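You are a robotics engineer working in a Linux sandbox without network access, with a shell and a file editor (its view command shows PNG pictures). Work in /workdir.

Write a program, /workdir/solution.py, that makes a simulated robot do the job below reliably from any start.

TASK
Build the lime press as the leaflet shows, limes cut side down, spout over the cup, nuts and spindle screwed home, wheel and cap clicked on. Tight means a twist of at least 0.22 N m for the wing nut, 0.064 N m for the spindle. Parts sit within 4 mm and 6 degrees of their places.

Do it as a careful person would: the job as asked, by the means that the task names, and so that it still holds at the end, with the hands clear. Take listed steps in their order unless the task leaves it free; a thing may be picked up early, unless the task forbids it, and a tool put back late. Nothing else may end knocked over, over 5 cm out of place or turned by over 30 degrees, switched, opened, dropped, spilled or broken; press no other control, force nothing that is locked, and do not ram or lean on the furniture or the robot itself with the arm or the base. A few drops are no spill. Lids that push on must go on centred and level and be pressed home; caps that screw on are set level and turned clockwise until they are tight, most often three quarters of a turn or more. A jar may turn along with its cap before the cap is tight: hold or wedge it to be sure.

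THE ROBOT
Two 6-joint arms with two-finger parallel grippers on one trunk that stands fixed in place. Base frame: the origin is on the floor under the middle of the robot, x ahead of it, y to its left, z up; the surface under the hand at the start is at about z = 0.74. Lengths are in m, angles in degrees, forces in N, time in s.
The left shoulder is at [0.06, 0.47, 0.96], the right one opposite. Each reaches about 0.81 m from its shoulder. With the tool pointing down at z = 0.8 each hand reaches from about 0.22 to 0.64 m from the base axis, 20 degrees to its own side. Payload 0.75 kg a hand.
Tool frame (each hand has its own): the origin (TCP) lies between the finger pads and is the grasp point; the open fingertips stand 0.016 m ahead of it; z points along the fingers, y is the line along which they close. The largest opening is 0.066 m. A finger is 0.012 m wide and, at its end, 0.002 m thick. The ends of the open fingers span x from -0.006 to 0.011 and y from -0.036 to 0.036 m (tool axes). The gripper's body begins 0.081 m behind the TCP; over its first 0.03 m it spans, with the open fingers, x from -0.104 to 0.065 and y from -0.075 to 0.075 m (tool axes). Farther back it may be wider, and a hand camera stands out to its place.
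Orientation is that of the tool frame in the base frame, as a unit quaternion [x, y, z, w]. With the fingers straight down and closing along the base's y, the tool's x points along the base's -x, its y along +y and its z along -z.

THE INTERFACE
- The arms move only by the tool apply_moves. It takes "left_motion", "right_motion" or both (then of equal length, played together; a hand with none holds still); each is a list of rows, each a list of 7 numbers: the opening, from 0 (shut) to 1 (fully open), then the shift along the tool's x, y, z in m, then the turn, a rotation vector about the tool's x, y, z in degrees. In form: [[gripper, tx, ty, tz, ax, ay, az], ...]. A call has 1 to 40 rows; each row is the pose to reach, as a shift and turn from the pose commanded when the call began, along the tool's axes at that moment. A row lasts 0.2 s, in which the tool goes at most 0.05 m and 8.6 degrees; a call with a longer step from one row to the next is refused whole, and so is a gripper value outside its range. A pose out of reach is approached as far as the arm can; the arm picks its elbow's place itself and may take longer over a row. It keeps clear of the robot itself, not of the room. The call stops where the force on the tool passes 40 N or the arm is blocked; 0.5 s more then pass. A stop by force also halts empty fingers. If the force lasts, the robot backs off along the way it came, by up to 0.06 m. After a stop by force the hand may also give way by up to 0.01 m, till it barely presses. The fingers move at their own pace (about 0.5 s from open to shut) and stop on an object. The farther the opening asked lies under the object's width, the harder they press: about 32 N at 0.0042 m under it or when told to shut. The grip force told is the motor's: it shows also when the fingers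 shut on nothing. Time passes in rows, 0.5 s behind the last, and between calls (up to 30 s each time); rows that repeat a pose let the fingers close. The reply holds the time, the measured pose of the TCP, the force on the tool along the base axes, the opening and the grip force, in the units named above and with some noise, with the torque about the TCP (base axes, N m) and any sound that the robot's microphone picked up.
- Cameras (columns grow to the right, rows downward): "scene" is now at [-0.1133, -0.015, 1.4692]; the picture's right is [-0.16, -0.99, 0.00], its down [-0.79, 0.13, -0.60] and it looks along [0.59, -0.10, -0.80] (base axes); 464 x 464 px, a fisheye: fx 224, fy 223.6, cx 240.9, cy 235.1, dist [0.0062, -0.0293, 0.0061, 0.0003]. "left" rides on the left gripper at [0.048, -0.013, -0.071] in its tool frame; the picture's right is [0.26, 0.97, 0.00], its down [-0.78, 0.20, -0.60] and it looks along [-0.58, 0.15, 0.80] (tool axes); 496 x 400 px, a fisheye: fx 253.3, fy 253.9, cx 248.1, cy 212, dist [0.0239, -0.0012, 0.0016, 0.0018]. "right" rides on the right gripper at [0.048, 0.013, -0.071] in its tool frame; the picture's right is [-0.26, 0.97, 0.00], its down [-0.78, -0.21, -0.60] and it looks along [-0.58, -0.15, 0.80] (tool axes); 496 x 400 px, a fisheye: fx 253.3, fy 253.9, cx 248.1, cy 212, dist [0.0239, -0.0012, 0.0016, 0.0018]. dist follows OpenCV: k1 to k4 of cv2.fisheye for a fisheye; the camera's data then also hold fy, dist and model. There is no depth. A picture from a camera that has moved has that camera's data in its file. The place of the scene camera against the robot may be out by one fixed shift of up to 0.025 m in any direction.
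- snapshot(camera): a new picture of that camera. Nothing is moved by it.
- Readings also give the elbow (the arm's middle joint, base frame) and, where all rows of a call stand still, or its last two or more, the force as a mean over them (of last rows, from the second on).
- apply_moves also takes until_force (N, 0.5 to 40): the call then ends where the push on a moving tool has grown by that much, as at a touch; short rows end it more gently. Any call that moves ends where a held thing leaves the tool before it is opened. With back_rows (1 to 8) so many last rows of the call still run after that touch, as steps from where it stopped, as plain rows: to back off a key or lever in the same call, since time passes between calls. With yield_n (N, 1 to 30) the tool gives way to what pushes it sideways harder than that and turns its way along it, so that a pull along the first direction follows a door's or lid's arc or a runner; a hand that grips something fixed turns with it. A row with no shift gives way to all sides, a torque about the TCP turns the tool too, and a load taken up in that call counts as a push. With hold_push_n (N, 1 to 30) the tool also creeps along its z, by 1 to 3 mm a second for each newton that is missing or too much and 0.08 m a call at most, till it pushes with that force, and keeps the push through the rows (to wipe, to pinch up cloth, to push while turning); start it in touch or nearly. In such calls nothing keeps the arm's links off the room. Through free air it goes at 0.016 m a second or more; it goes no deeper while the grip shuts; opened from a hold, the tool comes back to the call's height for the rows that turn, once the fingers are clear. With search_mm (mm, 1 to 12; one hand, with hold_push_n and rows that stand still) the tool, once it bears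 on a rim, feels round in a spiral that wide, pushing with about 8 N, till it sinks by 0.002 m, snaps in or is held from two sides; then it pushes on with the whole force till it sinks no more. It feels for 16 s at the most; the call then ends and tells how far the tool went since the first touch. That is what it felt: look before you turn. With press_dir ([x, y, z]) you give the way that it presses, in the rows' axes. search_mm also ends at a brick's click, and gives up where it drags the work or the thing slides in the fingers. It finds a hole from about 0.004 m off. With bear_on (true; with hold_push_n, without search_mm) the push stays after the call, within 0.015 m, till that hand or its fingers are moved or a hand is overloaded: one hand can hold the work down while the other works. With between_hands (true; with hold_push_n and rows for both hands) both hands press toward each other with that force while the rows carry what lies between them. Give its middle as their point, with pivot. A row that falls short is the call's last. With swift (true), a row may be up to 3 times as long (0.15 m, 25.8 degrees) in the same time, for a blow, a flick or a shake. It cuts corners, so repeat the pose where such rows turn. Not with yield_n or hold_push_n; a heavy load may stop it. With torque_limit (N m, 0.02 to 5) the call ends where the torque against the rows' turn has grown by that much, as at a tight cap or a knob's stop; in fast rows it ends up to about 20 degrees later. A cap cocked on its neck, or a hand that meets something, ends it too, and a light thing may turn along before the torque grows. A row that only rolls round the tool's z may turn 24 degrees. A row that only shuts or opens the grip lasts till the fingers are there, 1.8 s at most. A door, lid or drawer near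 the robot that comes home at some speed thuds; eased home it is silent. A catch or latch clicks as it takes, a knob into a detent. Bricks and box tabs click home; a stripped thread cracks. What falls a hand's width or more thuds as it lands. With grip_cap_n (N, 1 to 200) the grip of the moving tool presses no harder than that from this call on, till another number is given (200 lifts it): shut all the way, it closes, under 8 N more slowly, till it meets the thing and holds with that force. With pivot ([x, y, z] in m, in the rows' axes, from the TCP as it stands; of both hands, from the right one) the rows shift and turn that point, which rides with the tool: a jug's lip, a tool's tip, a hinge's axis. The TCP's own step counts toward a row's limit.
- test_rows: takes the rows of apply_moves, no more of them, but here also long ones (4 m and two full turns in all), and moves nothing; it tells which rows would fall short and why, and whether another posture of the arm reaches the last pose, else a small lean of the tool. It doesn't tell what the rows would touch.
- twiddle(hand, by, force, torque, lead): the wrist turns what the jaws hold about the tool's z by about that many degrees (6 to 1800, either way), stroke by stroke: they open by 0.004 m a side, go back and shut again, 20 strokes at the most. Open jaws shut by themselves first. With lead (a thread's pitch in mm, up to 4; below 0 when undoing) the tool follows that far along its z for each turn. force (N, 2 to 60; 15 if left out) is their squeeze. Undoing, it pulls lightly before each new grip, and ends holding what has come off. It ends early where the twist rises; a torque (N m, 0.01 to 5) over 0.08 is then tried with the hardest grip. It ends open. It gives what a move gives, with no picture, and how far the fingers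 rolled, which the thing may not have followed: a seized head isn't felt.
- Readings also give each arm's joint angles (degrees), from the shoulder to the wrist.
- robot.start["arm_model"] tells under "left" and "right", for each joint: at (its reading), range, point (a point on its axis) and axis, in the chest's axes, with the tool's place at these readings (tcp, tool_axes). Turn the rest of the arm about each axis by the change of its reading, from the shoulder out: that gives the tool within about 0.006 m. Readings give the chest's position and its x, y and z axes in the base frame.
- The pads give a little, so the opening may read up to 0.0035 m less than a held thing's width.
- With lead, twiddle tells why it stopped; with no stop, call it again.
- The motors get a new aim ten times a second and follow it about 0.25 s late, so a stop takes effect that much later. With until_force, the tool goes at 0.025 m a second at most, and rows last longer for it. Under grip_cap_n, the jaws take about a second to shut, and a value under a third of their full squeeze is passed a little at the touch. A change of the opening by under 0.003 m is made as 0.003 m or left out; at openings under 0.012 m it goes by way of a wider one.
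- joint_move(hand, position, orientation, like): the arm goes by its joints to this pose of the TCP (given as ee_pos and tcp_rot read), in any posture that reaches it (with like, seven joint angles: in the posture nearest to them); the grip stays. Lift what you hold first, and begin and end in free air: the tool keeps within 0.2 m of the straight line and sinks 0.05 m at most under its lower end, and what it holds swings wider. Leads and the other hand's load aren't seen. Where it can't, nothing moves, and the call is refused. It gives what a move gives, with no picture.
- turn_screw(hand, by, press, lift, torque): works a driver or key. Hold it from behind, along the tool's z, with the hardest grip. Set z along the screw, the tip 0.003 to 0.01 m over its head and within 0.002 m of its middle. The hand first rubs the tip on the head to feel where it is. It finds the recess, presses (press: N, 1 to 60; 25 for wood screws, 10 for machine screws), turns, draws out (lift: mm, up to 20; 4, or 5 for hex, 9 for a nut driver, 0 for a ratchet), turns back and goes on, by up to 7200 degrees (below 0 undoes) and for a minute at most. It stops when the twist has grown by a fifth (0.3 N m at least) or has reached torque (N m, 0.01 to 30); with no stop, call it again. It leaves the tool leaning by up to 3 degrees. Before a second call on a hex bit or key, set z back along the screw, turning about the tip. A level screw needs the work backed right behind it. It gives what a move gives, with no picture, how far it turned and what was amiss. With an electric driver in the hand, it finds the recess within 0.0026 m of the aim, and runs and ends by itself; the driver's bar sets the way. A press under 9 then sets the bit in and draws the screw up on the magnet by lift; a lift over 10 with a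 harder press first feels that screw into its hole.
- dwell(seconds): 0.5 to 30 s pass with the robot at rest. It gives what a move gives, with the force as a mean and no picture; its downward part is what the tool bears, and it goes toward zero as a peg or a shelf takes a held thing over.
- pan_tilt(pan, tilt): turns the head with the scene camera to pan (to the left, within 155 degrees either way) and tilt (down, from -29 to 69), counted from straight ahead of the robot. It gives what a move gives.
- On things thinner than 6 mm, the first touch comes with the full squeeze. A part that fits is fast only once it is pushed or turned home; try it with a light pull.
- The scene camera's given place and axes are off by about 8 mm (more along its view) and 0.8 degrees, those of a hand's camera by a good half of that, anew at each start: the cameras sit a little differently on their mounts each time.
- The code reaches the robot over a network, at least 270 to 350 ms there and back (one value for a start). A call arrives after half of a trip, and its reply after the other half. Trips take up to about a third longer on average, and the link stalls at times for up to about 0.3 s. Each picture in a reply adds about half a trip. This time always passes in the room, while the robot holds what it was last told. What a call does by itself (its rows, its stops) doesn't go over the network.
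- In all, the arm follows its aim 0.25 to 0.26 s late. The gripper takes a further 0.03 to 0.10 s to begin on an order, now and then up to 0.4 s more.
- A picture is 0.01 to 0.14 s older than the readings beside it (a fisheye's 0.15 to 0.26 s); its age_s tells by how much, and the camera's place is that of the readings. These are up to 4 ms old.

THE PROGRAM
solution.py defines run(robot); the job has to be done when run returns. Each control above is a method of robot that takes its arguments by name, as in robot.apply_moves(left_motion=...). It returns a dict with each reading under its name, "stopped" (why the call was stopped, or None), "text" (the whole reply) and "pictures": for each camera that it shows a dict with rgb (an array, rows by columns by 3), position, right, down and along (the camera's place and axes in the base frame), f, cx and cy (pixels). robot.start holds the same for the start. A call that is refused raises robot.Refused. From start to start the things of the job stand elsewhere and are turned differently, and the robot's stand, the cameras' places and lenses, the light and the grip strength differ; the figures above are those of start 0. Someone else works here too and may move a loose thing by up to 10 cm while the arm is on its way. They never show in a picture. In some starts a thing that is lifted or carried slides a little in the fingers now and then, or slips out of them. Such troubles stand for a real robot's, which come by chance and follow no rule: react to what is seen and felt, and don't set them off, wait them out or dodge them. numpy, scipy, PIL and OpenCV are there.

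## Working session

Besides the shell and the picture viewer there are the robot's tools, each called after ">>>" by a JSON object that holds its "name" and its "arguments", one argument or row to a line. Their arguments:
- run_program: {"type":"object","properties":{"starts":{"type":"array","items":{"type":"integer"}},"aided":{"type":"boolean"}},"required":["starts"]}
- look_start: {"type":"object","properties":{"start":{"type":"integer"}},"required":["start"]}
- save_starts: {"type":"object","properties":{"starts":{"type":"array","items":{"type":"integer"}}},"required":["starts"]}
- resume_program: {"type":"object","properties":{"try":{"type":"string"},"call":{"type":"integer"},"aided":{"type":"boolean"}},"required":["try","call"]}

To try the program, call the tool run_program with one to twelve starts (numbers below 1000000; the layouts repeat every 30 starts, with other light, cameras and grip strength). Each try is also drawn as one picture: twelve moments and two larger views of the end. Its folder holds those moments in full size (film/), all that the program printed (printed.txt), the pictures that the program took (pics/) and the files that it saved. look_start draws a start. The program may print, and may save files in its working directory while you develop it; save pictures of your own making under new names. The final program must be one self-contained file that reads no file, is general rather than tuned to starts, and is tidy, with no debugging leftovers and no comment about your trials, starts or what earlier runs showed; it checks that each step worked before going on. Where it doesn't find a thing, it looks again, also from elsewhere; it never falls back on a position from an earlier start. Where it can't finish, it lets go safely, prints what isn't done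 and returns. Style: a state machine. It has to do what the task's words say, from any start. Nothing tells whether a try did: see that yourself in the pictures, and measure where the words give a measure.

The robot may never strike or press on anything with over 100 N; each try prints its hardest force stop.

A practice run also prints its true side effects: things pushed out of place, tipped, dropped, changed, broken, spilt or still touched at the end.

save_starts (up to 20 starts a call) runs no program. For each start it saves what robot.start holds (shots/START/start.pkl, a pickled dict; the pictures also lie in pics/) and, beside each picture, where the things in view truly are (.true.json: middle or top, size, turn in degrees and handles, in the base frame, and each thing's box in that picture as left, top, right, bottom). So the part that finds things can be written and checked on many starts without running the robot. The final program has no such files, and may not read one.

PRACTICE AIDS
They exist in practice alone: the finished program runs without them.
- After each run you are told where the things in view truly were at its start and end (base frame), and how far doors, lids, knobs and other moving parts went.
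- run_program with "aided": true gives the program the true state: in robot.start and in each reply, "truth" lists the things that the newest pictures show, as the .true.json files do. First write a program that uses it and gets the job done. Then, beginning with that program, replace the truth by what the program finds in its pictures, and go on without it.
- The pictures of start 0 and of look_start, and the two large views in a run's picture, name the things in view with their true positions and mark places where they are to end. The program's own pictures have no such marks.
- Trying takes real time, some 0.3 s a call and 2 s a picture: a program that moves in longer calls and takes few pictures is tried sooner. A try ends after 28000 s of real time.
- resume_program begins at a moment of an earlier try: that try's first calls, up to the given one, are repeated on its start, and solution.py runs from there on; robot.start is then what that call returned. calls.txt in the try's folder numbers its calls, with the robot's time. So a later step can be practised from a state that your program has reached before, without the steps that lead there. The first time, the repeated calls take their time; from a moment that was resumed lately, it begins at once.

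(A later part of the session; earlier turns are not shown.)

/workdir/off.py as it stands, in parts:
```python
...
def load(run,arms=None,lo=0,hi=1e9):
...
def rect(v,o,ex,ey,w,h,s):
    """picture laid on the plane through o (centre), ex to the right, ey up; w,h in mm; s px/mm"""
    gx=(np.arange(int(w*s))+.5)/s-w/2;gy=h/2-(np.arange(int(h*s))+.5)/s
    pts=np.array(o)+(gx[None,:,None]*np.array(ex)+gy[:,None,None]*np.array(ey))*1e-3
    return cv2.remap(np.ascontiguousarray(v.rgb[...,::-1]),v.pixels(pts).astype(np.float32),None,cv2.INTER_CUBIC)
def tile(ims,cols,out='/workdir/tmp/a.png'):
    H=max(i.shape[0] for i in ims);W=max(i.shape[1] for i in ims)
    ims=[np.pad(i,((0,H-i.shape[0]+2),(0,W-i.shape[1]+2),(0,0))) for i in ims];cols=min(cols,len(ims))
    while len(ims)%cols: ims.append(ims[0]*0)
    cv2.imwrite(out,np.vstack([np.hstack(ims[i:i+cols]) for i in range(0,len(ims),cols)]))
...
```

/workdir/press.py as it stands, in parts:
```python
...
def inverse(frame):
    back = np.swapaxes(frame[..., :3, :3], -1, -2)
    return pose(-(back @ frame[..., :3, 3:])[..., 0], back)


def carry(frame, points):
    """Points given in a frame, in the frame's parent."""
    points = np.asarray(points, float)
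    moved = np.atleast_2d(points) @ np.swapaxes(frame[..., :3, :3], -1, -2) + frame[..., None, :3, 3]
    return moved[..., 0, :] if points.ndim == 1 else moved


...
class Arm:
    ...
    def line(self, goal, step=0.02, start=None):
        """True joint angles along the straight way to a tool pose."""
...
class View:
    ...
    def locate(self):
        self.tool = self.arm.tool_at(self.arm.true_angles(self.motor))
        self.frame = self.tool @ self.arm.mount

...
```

```bash
cd /workdir; cat off.py det.py dev.py mont.py; cat exp/selfie.py exp/drag.py; ls runs runs/014_start0 runs/014_start0/pics
```

```text
"""offline replay helpers"""
import sys,pickle,glob,json,cv2,numpy as np
sys.path.insert(0,'/workdir')
import press as P
from dev import readlog,rundir,snaps
np.set_printoptions(precision=3,suppress=True,linewidth=170)
class Fake:
    def __init__(s,run):
        s.dir=rundir(run);s.log=readlog(s.dir);s.start=s.log[0][3]
        for c,p in s.start['pictures'].items(): p['rgb']=cv2.imread(f'{s.dir}/pics/000_{c}.png')[...,::-1]
def load(run,arms=None,lo=0,hi=1e9):
    f=Fake(run)
    arms=arms or [P.Arm(f,'left'),P.Arm(f,'right')];views=[]
    for s in snaps(run):
        if not lo<=s['n']<=hi: continue
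        pic=dict(s['c']);pic['rgb']=cv2.imread(s['file'])[...,::-1]
        if s['cam']=='scene': v=P.View(pic)
        else:
            a=arms[s['cam']=='right'];a.take_reading(s['r']);v=P.View(pic,a)
        v.n=s['n'];views.append(v)
    return arms,views
def truth(start):
    out=[]
    for t in json.load(open(f'/workdir/shots/{start%30}/pics/000_scene.true.json')) if 0 else []: pass
    return out
import os
def calibrated(run,extra=None,hi=40):
    """arms and views of a survey run, calibration cached"""
    arms,views=load(run,hi=hi);f=f'/workdir/tmp/cal_{os.path.basename(rundir(run))}.pkl'
    if not os.path.exists(f):
        P.calibrate(arms,views);pickle.dump(([(a.offset,a.sag,a.mount) for a in arms],[v.frame for v in views]),open(f,'wb'))
    c,fr=pickle.load(open(f,'rb'))
    for a,(o,s,m) in zip(arms,c): a.offset,a.sag,a.mount=o,s,m
    for v,k in zip(views,fr): v.locate();v.frame=k
    return arms,views
def rect(v,o,ex,ey,w,h,s):
    """picture laid on the plane through o (centre), ex to the right, ey up; w,h in mm; s px/mm"""
    gx=(np.arange(int(w*s))+.5)/s-w/2;gy=h/2-(np.arange(int(h*s))+.5)/s
    pts=np.array(o)+(gx[None,:,None]*np.array(ex)+gy[:,None,None]*np.array(ey))*1e-3
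    return cv2.remap(np.ascontiguousarray(v.rgb[...,::-1]),v.pixels(pts).astype(np.float32),None,cv2.INTER_CUBIC)
def tile(ims,cols,out='/workdir/tmp/a.png'):
    H=max(i.shape[0] for i in ims);W=max(i.shape[1] for i in ims)
    ims=[np.pad(i,((0,H-i.shape[0]+2),(0,W-i.shape[1]+2),(0,0))) for i in ims];cols=min(cols,len(ims))
    while len(ims)%cols: ims.append(ims[0]*0)
    cv2.imwrite(out,np.vstack([np.hstack(ims[i:i+cols]) for i in range(0,len(ims),cols)]))
def label(im,t): cv2.putText(im,str(t),(4,16),0,0.5,(0,0,255),1,cv2.LINE_AA);return im
def things(start):
    seen={}
    for f in glob.glob(f'/workdir/shots/{start%30}/pics/*.true.json'):
        for t in json.load(open(f))['things']: seen[(t['name'],tuple(t['centre']))]=t
    return list(seen.values())
def tri(pairs):
    A=np.zeros((3,3));b=np.zeros(3)
    for v,uv in pairs:
        r=v.frame[:3,:3]@v.local_rays(np.array(uv,float));M=np.eye(3)-np.outer(r,r);A+=M;b+=M@v.eye
    return np.linalg.solve(A,b)
def overlay(v,items,c=None,w=None,size=420,blockers=()):
    """crop about c (w metres wide) with the edges of items=[(shape,frame)]"""
    im=np.ascontiguousarray(v.rgb[...,::-1])
    if c is None: u0=np.array([248,200.]);half=248
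    else: u0=v.pixels(np.array(c));half=max(12,w/2*253/P.length(np.array(c)-v.eye))
    k=size/2/half;M=np.array([[-k,0,size/2+k*u0[0]],[0,-k,size/2+k*u0[1]]])
    out=cv2.warpAffine(im,M,(size,size),flags=cv2.INTER_CUBIC)
    for i,(sh,f) in enumerate(items):
        _,px,_=P.seen_edges(sh,f,v,list(blockers)+[P.Thing(next(n for n,k in P.KINDS.items() if k is it[0]),it[1]) for j,it in enumerate(items) if j!=i],400)
        for p in px@M[:,:2].T+M[:,2]: cv2.circle(out,tuple(np.round(p*16).astype(int).tolist()),14,(255,0,255),-1,cv2.LINE_AA,4)
    return label(out,getattr(v,'n',''))
def survey_run(k):
    return os.path.basename([d for d in sorted(glob.glob(f'/workdir/runs/0*_start{k}')) if os.path.basename(d)[:3] in ('007','011','012','013')][0])
import off,press as P,numpy as np,sys,time,pickle
NAMES={'screw press base':'base','juice cup':'cup','pip strainer':'strainer','juice pan':'pan','slotted press ring':'ring','brass sieve':'sieve','lime half':'lime','press plate':'plate','brass sleeve':'sleeve','wing nut':'nut','hand wheel':'wheel','end cap':'cap'}
def truth(k): return sorted([(NAMES.get(t['name'],t['name']),np.array(t['centre']),t) for t in off.things(k)],key=lambda x:x[0]!='base')
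ALL=[n for n in P.KINDS for _ in range(P.COUNTS.get(n,1))]
def mid(t): return P.carry(t.frame,(t.kind.corners.min(0)+t.kind.corners.max(0))/2)
def things(k):
    out=[]
    for n,f,s in pickle.load(open(f'/workdir/tmp/det{k}.pkl','rb'))[0]: out.append(P.Thing(n,f));out[-1].score=s
    return out
if __name__=='__main__':
  for k in eval(sys.argv[1]):
    a,V=off.calibrated(off.survey_run(k));T=truth(k);t0=time.time();area=P.WORK_AREA.copy();area[0,0]=P.table_edge(V)-0.03
    known=P.find(ALL,V,[],area)
    T=[(nn,c+mid(known[0])-T[0][1],t) for nn,c,t in T]
    miss=[(nn,round(min([P.length(c-mid(th))*1e3 for th in known if th.name==nn]+[999]))) for nn,c,_ in T]
    print(k,f'{time.time()-t0:.0f}s','wrong',[m for m in miss if m[1]>12],'missing',[n for n in set(ALL) if ALL.count(n)>sum(t.name==n for t in known)],'weak',[(t.name,round(t.score,2)) for t in known if t.score<0.28],flush=True)
    pickle.dump(([(t.name,t.frame,t.score) for t in known],area[0,0]+0.03),open(f'tmp/det{k}.pkl','wb'))
"""exploration helpers"""
import numpy as np, pickle, time
from scipy.spatial.transform import Rotation as Rot
np.set_printoptions(precision=4,suppress=True,linewidth=170)
SH={'left':np.array([0.06,0.47,0.96]),'right':np.array([0.06,-0.47,0.96])}
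LO=np.radians([-175,-104,2,-175,-105,-175]);HI=np.radians([175,70,178,175,126,175])
def rz(a): c,s=np.cos(a),np.sin(a);return np.array([[c,-s,0],[s,c,0],[0,0,1.]])
def ry(a): c,s=np.cos(a),np.sin(a);return np.array([[c,0,s],[0,1.,0],[-s,0,c]])
def rx(a): c,s=np.cos(a),np.sin(a);return np.array([[1.,0,0],[0,c,-s],[0,s,c]])
def sgn(h): return np.array([-1,1,1,-1,1,-1.]) if h=='left' else np.ones(6)
def chain(h,q):
    R=rz(q[0]);p=SH[h].copy();P=[p];A=[np.array([0,0,1.])]
    P.append(p);A.append(R[:,1]);R=R@ry(q[1])
    p=p+R@[0.05955,0,0.3];P.append(p);A.append(R[:,1]);R=R@ry(q[2])
    p=p+R@[0,0,0.3];P.append(p);A.append(R[:,2]);R=R@rz(q[3])
    P.append(p);A.append(R[:,1]);R=R@ry(q[4])
    P.append(p);A.append(R[:,2]);R=R@rz(q[5])
    return np.array(P),np.array(A),p+R@[0,0,0.1997],R
def fk(h,q): return chain(h,q)[2:]
def ik(h,p,R,near=None):
    w=p-R[:,2]*0.1997-SH[h];q0=np.arctan2(w[1],w[0]);r=np.hypot(w[0],w[1]);L=np.hypot(0.05955,0.3);b=np.arctan2(0.05955,0.3)
    c=(r*r+w[2]**2-L*L-0.09)/(2*L*0.3)
    if abs(c)>1: return None
    e=np.arccos(c);q1=np.arctan2(r,w[2])-np.arctan2(0.3*np.sin(e),L+0.3*np.cos(e))-b;q2=e+b
    M=(rz(q0)@ry(q1+q2)).T@R
    out=[]
    for s in (1,-1):
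        q4=s*np.arccos(np.clip(M[2,2],-1,1));q3=np.arctan2(s*M[1,2],s*M[0,2]);q5=np.arctan2(s*M[2,1],-s*M[2,0])
        q=np.array([q0,q1,q2,q3,q4,q5])
        if (q>=LO).all() and (q<=HI).all(): out.append(q)
    if not out: return None
    ref=np.zeros(6) if near is None else near
    return min(out,key=lambda q:np.abs(q-ref)[3:].sum()+(0 if near is not None else 3*abs(q[3])))
def qread(h,r): return np.radians(np.delete(r[h+'_joint angles'],2))*sgn(h)
def pread(h,r): return np.array(r[h+'_ee_pos']),Rot.from_quat(r[h+'_tcp_rot']).as_matrix()
DOWN=np.diag([-1.,1,-1])
def Rd(yaw=0,pitch=0,roll=0): return rz(np.radians(yaw))@ry(-np.radians(pitch))@rx(np.radians(roll))@DOWN
def rv(R): return Rot.from_matrix(R).as_rotvec(degrees=True)
class Log:
    def __init__(s,robot): s.r=robot;s.start=robot.start;s.Refused=robot.Refused;s.f=open('log.pkl','wb');s.n=0;s.put('start',{},robot.start)
    def put(s,name,kw,r):
        r=dict(r);r['pictures']={c:{k:v for k,v in p.items() if k!='rgb'} for c,p in r.get('pictures',{}).items()}
        pickle.dump((s.n,name,kw,r),s.f);s.f.flush()
    def __getattr__(s,name):
        def f(**kw):
            s.n+=1
            r=getattr(s.r,name)(**kw);s.put(name,kw,r);return r
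        return f
def readlog(d):
    out=[];f=open(d+'/log.pkl','rb')
    while True:
        try: out.append(pickle.load(f))
        except EOFError: return out
class Arm:
    def __init__(s,robot,h):
        s.robot=robot;s.h=h;s.r=robot.start;s.p,s.R=pread(h,s.r);s.g=1.0
    def jm(s,p,R,like=None):
        kw={}
        q=ik(s.h,np.array(p),R)
        if q is not None: kw['like']=[float(x) for x in np.insert(np.degrees(q*sgn(s.h)),2,0)]
        s.r=s.robot.joint_move(hand=s.h,position=[float(x) for x in p],orientation=[float(x) for x in Rot.from_matrix(R).as_quat()],**kw)
        s.p,s.R=np.array(p,float),R;return s.r
    def rows(s,poses,**kw):
        rows=[[float(x) for x in (s.g,*(s.R.T@(p-s.p)),*rv(s.R.T@R))] for p,R in poses]
        s.r=s.robot.apply_moves(**{s.h+'_motion':rows},**kw);s.p,s.R=poses[-1]
        if s.r['stopped']: print('STOP',s.r['stopped'])
        return s.r
    def go(s,p=None,R=None,g=None,step=0.035,hold=1,**kw):
        p=s.p if p is None else np.array(p,float);R=s.R if R is None else R
        if g is not None: s.g=g
        w=Rot.from_matrix(s.R.T@R).as_rotvec();n=int(max(1,np.ceil(np.linalg.norm(p-s.p)/step),np.ceil(np.degrees(np.linalg.norm(w))/8)))
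        return s.rows([(s.p+(p-s.p)*t,s.R@Rot.from_rotvec(w*t).as_matrix()) for t in [(i+1)/n for i in range(n)]+[1]*hold],**kw)
    def snap(s): return s.robot.snapshot(camera=s.h)['pictures'][s.h]
    def err(s):
        p,R=pread(s.h,s.r);return (p-s.p)*1000,rv(R@s.R.T)
CAMP={'left':np.array([0.048,-0.013,-0.071]),'right':np.array([0.048,0.013,-0.071])}
def look(h,tgt,dist,R,ray=None):
    ray=np.array([-0.35,0.1*(1 if h=='left' else -1),0.93]) if ray is None else np.array(ray);ray=ray/np.linalg.norm(ray)
    return np.array(tgt)-R@(ray*dist+CAMP[h])
def hit(c,uv,z):
    uv=np.atleast_2d(uv).astype(float);x=(uv[:,0]-c['cx'])/c['f'];y=(uv[:,1]-c['cy'])/c['fy'];d=np.hypot(x,y)+1e-12;th=d.copy();k=c['dist']
    for _ in range(6): t2=th*th;th=d/(1+t2*(k[0]+t2*(k[1]+t2*(k[2]+t2*k[3]))))
    v=np.stack([np.sin(th)*x/d,np.sin(th)*y/d,np.cos(th)],-1)@np.array([c['right'],c['down'],c['along']])
    if z is None: return v
    return np.array(c['position'])+v*((z-c['position'][2])/v[:,2:3])
def rundir(k):
    import glob
    return sorted(glob.glob(f'/workdir/runs/{k}*'))[0]
def snaps(k):
    """list of dict(n, cam, file, c, r=last readings)"""
    import glob
    d=rundir(k);fs=sorted([f for f in glob.glob(d+'/pics/*.png') if not f.split('/')[-1].startswith('000_')],key=lambda f:int(f.split('/')[-1].split('_')[0]))
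    out=[];last=None;i=0
    for n,name,kw,r in readlog(d):
        if 'clock' in r: last=r
        if name=='snapshot':
            cam=kw['camera'];assert cam in fs[i]
            out.append(dict(n=n,cam=cam,file=fs[i],c=r['pictures'][cam],r=last));i+=1
    return out
import sys,glob,cv2,numpy as np
from dev import snaps
def mont(items,out,cols=3,s=1.25,box=None):
    ims=[]
    for lab,f in items:
        im=cv2.imread(f) if isinstance(f,str) else f
        if isinstance(f,str) and 'scene' not in f and '/pics/' in f: im=im[::-1,::-1]
        if box: im=im[box[1]:box[3],box[0]:box[2]]
        im=cv2.resize(im,None,fx=s,fy=s,interpolation=cv2.INTER_CUBIC)
        cv2.putText(im,str(lab),(5,20),0,0.6,(0,0,255),2);ims.append(im)
    H=max(i.shape[0] for i in ims);W=max(i.shape[1] for i in ims)
    ims=[np.pad(i,((0,H-i.shape[0]),(0,W-i.shape[1]),(0,0))) for i in ims]
    cols=min(cols,len(ims))
    while len(ims)%cols: ims.append(ims[0]*0)
    cv2.imwrite(out,np.vstack([np.hstack(ims[i:i+cols]) for i in range(0,len(ims),cols)]))
if __name__=='__main__':
    # run ids cols scale [box]
    a=sys.argv;S=snaps(a[1]);it=[]
    for n in a[2].split(','):
        lo,hi=(int(n.split('-')[0]),int(n.split('-')[-1]))
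        it+=[(s['n'],s['file']) for s in S if lo<=s['n']<=hi]
    mont(it,'tmp/a.png',int(a[3]),float(a[4]),box=tuple(map(int,a[5].split(','))) if len(a)>5 else None)
def run(robot):
    robot,(L,R)=begin(robot,'007_start0')
    L.jump(L.solve(pose((0.3,0.4,1.03),pointing_down())));R.jump(R.solve(pose((0.3,-0.4,1.03),pointing_down())))
    p=np.array([0.33,0.10,1.03]);L.go(pose(p,pointing_down(-26*DEG)),0.03)
    g=aimed(R,p+[0,0,0.06],0.27,64,62,ray=(-0.42,-0.1,0.9));print(R.solve(g)/DEG,g[:3,3])
    R.go(g,0.03,rest=3);L.set_opening(0.03,4)
    for yaw in (-26,64,19):
        L.go(pose(p,pointing_down(yaw*DEG)),0.03,rest=3);R.take_reading(L.reply);R.look();print(L.tool.round(5).tolist(),L.opening)
def run(robot):
    robot,arms=begin(robot,'007_start0');L,R=arms
    for arm in arms: arm.jump(arm.solve(pose((0.3,0.4*arm.sign,1.03),pointing_down())))
    base=pose((.4427,.0871,.74),turn(Z,182*DEG));G=[]
    for arm in arms:
        p=carry(base,(0,-0.094*arm.sign,0.168));yaw=bearing(p-arm.shoulder)-arm.sign*20*DEG
        g=pose(p,pointing_down(yaw,45*DEG));g=g@pose((-0.003,0,-0.008));G.append(g)
        arm.set_opening(0.03);over(arm,g@pose((0,0,-0.05)),1.03);arm.go(g,0.01);arm.settle(g);arm.look()
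    for arm in arms: arm.set_opening(0,4);print(state(arm))
    def move(a,b,n):
        goals=lambda s:[pose(base[:3,3]+(a+(b-a)*s)[:3],turn(Z,(a+(b-a)*s)[3]))@pose(-base[:3,3])@g for g in G]
        together(arms,goals,n,3);print(b,[state(arm,g) for arm,g in zip(arms,goals(1))],sounds(L))
    P=[np.array(x,float) for x in [(0,0,0,0),(0,0,.005,0),(0,0,.01,0),(0,0,.02,0),(-.02,0,.02,0),(-.04,0,.02,-.1),(-.06,0,.02,-.3),(-.06,0,.02,-.65),(-.06,0,0,-.65)]]
    for a,b in zip(P,P[1:]):
        move(a,b,8)
        if b[2]==.02: robot.snapshot(camera='scene')
    for arm in arms: arm.set_opening(0.03,3);arm.look()
    for arm in arms: arm.go(arm.tool@pose((0,0,-0.06)))
    robot.snapshot(camera='scene')
runs:
003_start0
004_start0
005_start14
006_start14
007_start0
007_start14
008_start0
009_start0
010_start0
011_start1
011_start10
011_start11
011_start12
011_start2
011_start3
011_start4
011_start5
011_start6
011_start7
011_start8
011_start9
012_start13
012_start15
012_start16
012_start17
012_start18
012_start19
012_start20
012_start21
012_start22
012_start23
012_start24
012_start25
013_start26
013_start27
013_start28
013_start29
014_start0

runs/014_start0:
calls.txt
film
film.png
log.pkl
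pics
printed.txt
solution.py

runs/014_start0/pics:
000_left.json
000_left.png
000_right.json
000_right.png
000_scene.json
000_scene.png
009_right.json
009_right.png
012_right.json
012_right.png
014_right.json
014_right.png
```

View /workdir/start0/pics/000_scene.png

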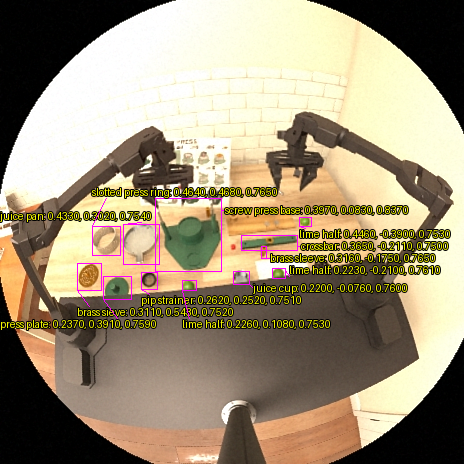

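```bash
cd /workdir; python3 - <<'EOF'
import cv2,numpy as np
ims=[cv2.resize(cv2.imread(f'runs/014_start0/pics/{n}_right.png')[::-1,::-1][20:330,90:420],None,fx=2,fy=2,interpolation=cv2.INTER_CUBIC) for n in ('009','012','014')]
ims=[(255*(i/255.)**0.55).astype(np.uint8) for i in ims]
cv2.imwrite('tmp/a.png',np.hstack(ims))
EOF
cat runs/014_start0/printed.txt
```

```text
[ 68.99 -15.48 117.39 -15.44  16.75  17.16] [ 0.23 -0.06  1.11]
[[-0.89728, 0.44146, -0.00164, 0.33057], [0.44146, 0.89728, 0.00251, 0.10054], [0.00258, 0.00152, -1.0, 1.02973], [0.0, 0.0, 0.0, 1.0]] 0.0299
[[-0.43672, -0.89958, 0.00562, 0.33149], [-0.89959, 0.43669, -0.00579, 0.09985], [0.00276, -0.00758, -0.99997, 1.03356], [0.0, 0.0, 0.0, 1.0]] 0.0299
[[-0.94609, -0.3239, 0.00075, 0.33009], [-0.3239, 0.94607, -0.0064, 0.10005], [0.00136, -0.00629, -0.99998, 1.0316], [0.0, 0.0, 0.0, 1.0]] 0.0299
```

View /workdir/tmp/a.png

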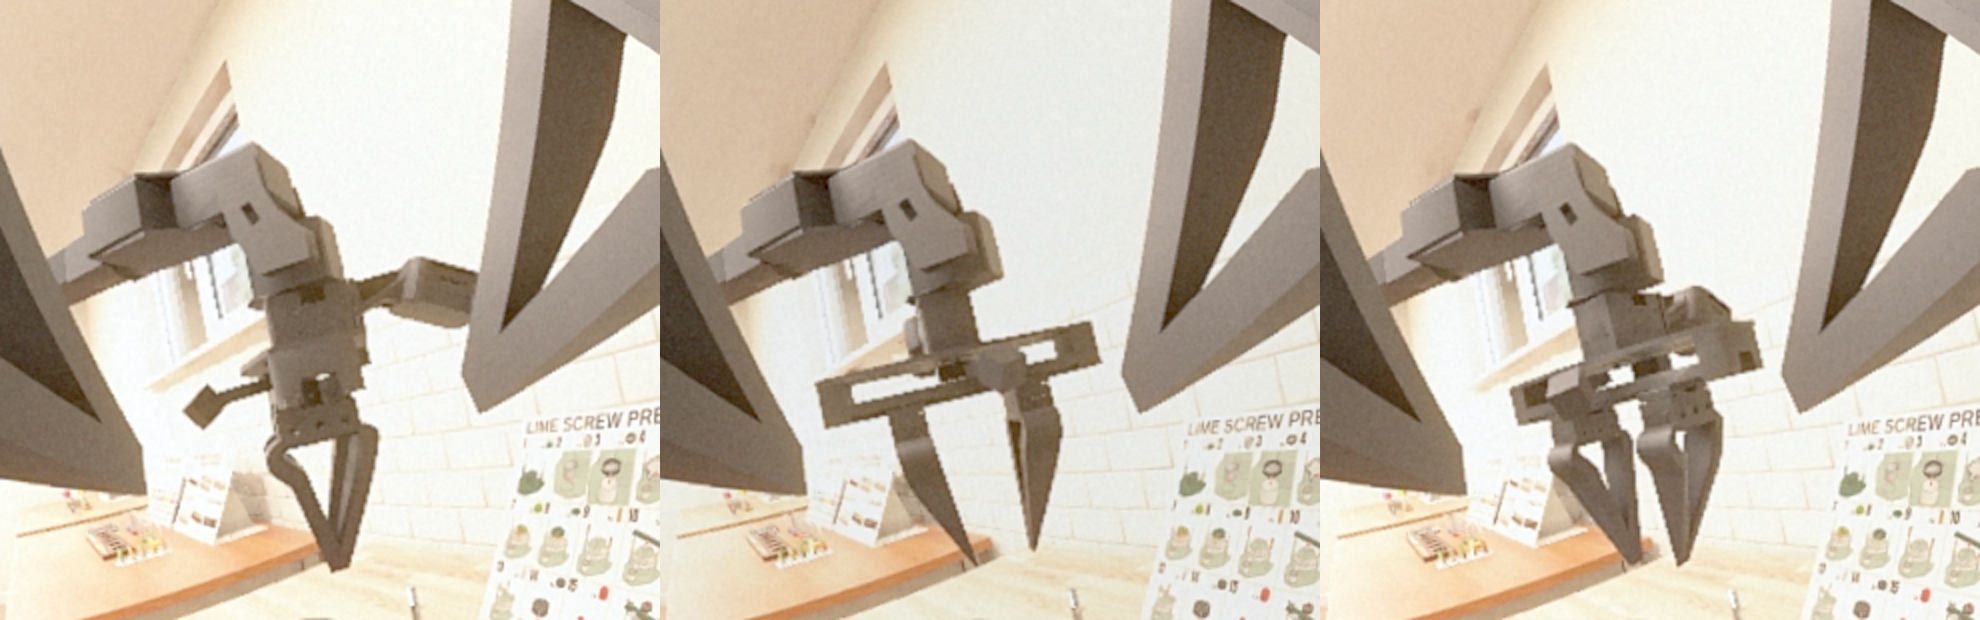

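```bash
cd /workdir; cat > tmp/self.py <<'EOF'
import off,press as P,numpy as np,cv2,pickle
arms,V=off.load('014_start0')
for a,(o,s,m) in zip(arms,pickle.load(open('tmp/cal_007_start0.pkl','rb'))[0]): a.offset,a.sag,a.mount=o,s,m
for v in V: v.locate()
T=[np.array(eval(l.rsplit(' ',1)[0])) for l in open('runs/014_start0/printed.txt').read().split('\n')[1:4]]
ims=[]
for v,t,ax in ((V[0],T[0],0),(V[1],T[1],1)):
    s=3
    im=off.rect(v,P.carry(t,(0,0,-0.09)),t[:3,ax],-t[:3,2],260,260,s)
    im=(255*(im/255.)**0.55).astype(np.uint8)
    for k in range(-120,121,20):
        cv2.line(im,(390+k*s,0),(390+k*s,780),(255,120,0),1);cv2.putText(im,str(k),(392+k*s,12),0,0.4,(0,0,255))
    for z in range(-220,40,20):
        y=390+(z+90)*s;cv2.line(im,(0,y),(780,y),(255,120,0),1);cv2.putText(im,str(z),(2,y-2),0,0.4,(0,0,255))
    ims.append(im);print(P.carry(P.inverse(t),v.eye))
off.tile(ims,2)
EOF
python3 tmp/self.py
```

```text
[ 0.028 -0.271 -0.073]
[ 0.27   0.03  -0.069]
```

View /workdir/tmp/a.png

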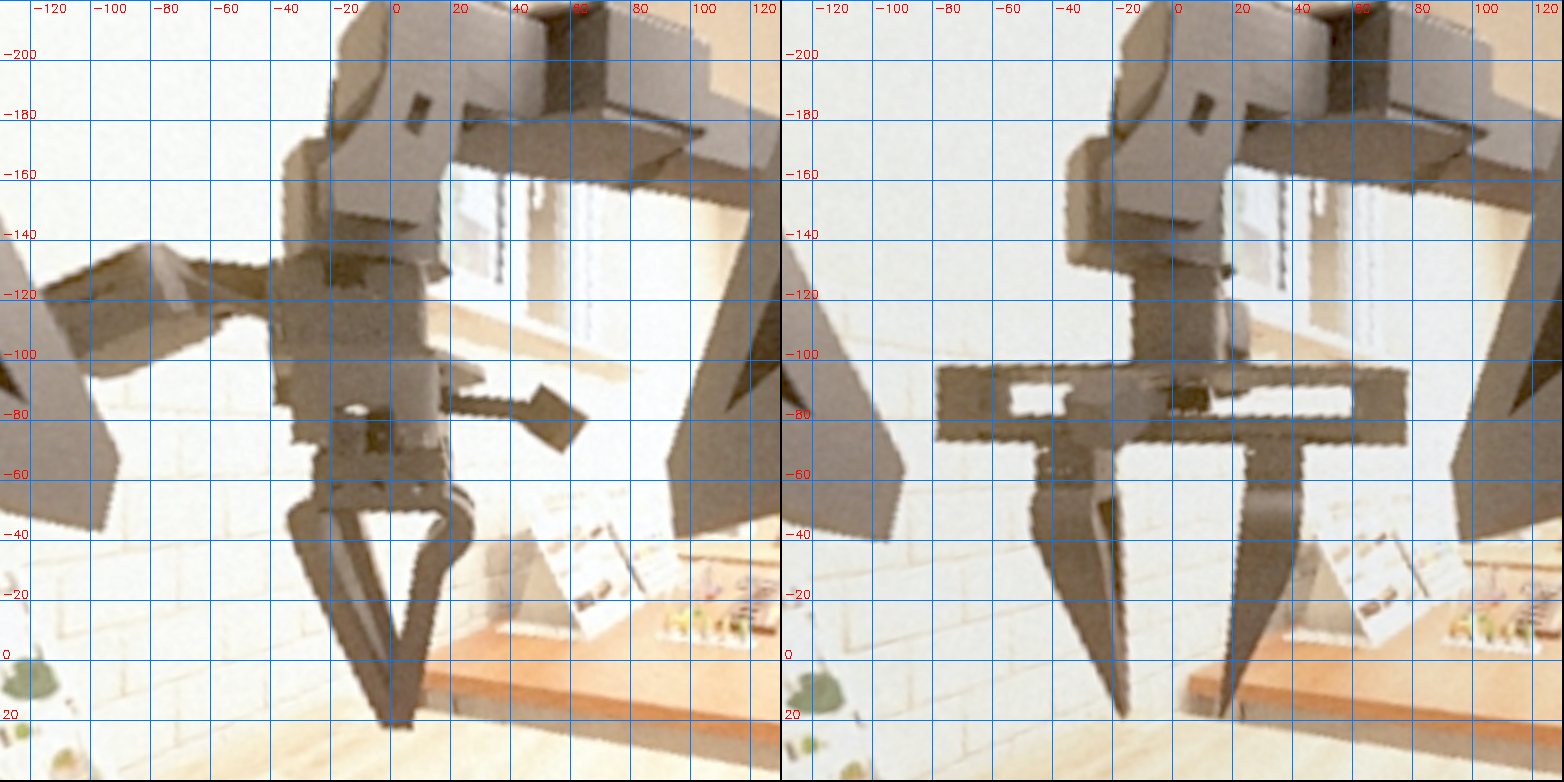

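```bash
cd /workdir
sleep 420; cat tmp/d0.txt tmp/d1.txt | sort -n | cut -c1-250; cat runs/010_start0/printed.txt | cut -c1-260; python3 - <<'EOF'
import pickle,glob,numpy as np
np.set_printoptions(precision=3,suppress=True,linewidth=170)
S=[];O=[]
for f in glob.glob('tmp/cal_01[123]*.pkl'):
    for o,s,m in pickle.load(open(f,'rb'))[0]: S.append(np.degrees(s));O.append(np.degrees(o))
print(np.mean(S,0),np.std(S,0),np.mean(O,0),np.std(O,0))
EOF
```

```text
29 53s wrong [] missing [] weak []
0 49s wrong [] missing [] weak []
1 54s wrong [] missing [] weak []
2 46s wrong [] missing [] weak []
3 52s wrong [] missing [] weak [('nut', 0.23)]
4 44s wrong [] missing [] weak []
5 48s wrong [] missing [] weak []
6 52s wrong [] missing [] weak []
7 50s wrong [] missing [] weak []
8 39s wrong [] missing [] weak []
9 48s wrong [] missing [] weak []
10 49s wrong [('nut', 315)] missing [] weak [('nut', 0.27)]
11 42s wrong [] missing [] weak []
12 46s wrong [] missing [] weak []
13 50s wrong [] missing [] weak []
14 46s wrong [] missing [] weak []
15 54s wrong [] missing [] weak [('spindle', 0.26)]
16 57s wrong [] missing [] weak []
17 62s wrong [] missing [] weak [('spindle', 0.23)]
18 54s wrong [] missing [] weak []
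19 55s wrong [] missing [] weak [('spindle', 0.24)]
20 46s wrong [] missing [] weak [('board', 0.26)]
21 50s wrong [] missing [] weak []
22 49s wrong [] missing [] weak []
23 57s wrong [] missing [] weak []
24 54s wrong [] missing [] weak []
25 54s wrong [] missing ['cap'] weak []
26 48s wrong [] missing [] weak []
27 50s wrong [] missing [] weak []
28 60s wrong [] missing [] weak [('nut', 0.22)]
29 53s wrong [] missing [] weak []
l [436.48 185.36 913.79] F[-1.4  0.9  1.1] op7.8 sq32
r [445.1   -8.44 918.61] F[ 4.   6.5 -0.7] op7.8 sq32
[0.   0.   0.01 0.  ] ['l [-1.74  0.12 -5.85] F[  4.3  -3.  -13.1] op7.8 sq32', 'r [-0.68  0.53 -2.06] F[ 6.4  6.7 -1.9] op7.8 sq32'] ["left joints allow a turn about the tool's z of: [90.0, -250.0]", "right joints allow a turn about the tool's z of: [230.0, -
[0.   0.   0.01 0.  ] ['l [-3.56 -0.21 -9.82] F[  7.6  -6.6 -15.2] op7.8 sq32', 'r [-2.45 -0.02 -6.9 ] F[ 3.7  4.1 -4.5] op7.8 sq32'] ["left joints allow a turn about the tool's z of: [90.0, -250.0]", "right joints allow a turn about the tool's z of: [230.0, -
[0.   0.   0.02 0.  ] ['l [ -9.49  -0.39 -18.98] F[  2.2  -3.7 -19.1] op7.8 sq32', 'r [ -6.95   0.55 -16.96] F[ 2.8  3.2 -8.1] op7.8 sq32'] ["left joints allow a turn about the tool's z of: [100.0, -250.0]", "right joints allow a turn about the tool's z of: [2
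[-0.02  0.    0.02  0.  ] ['l [ -9.    -0.77 -16.07] F[ 10.7  -9.  -15.5] op7.8 sq33', 'r [ -5.93   0.15 -16.53] F[10.9 13.9 -5.6] op7.8 sq32'] ["left joints allow a turn about the tool's z of: [100.0, -250.0]", "right joints allow a turn about the tool's z of
[-0.04  0.    0.02 -0.1 ] ['l [ -8.78  -1.31 -15.61] F[  7.   -7.8 -16.4] op7.8 sq32', 'r [ -3.32  -0.96 -17.34] F[ 9.8 12.2 -6.9] op7.8 sq32'] ["left joints allow a turn about the tool's z of: [90.0, -250.0]", "right joints allow a turn about the tool's z of:
[-0.06  0.    0.02 -0.3 ] ['l [-10.12  -1.13 -12.18] F[ -9.7  -0.2 -12.5] op7.8 sq32', 'r [ -3.1   -2.36 -17.66] F[ 7.4 13.3 -7.3] op7.8 sq32'] ["left joints allow a turn about the tool's z of: [80.0, -260.0]", "right joints allow a turn about the tool's z of:
[-0.06  0.    0.02 -0.65] ['l [ -9.88  -1.56 -12.65] F[ -6.7  -0.1 -11.6] op8.2 sq32', 'r [ -3.56  -6.12 -14.29] F[-0.9 -7.1 -8.4] op7.8 sq32'] ["left joints allow a turn about the tool's z of: [70.0, -270.0]", "right joints allow a turn about the tool's z of:
[-0.06  0.    0.   -0.65] ['l [-3.95  1.11 -0.57] F[-6.2  5.3  6.3] op7.8 sq32', 'r [ 1.01 -2.77  1.82] F[-4.7 -7.4  9.8] op7.8 sq32'] ["left joints allow a turn about the tool's z of: [70.0, -270.0]", "right joints allow a turn about the tool's z of: [90.0, -
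[ 0.    -0.008 -0.022  0.016  0.036  0.   ] [0.    0.031 0.088 0.232 0.144 0.   ] [-0.213  0.061  0.021  0.181  0.38   0.011] [0.935 0.341 0.39  2.506 1.466 2.611]
```

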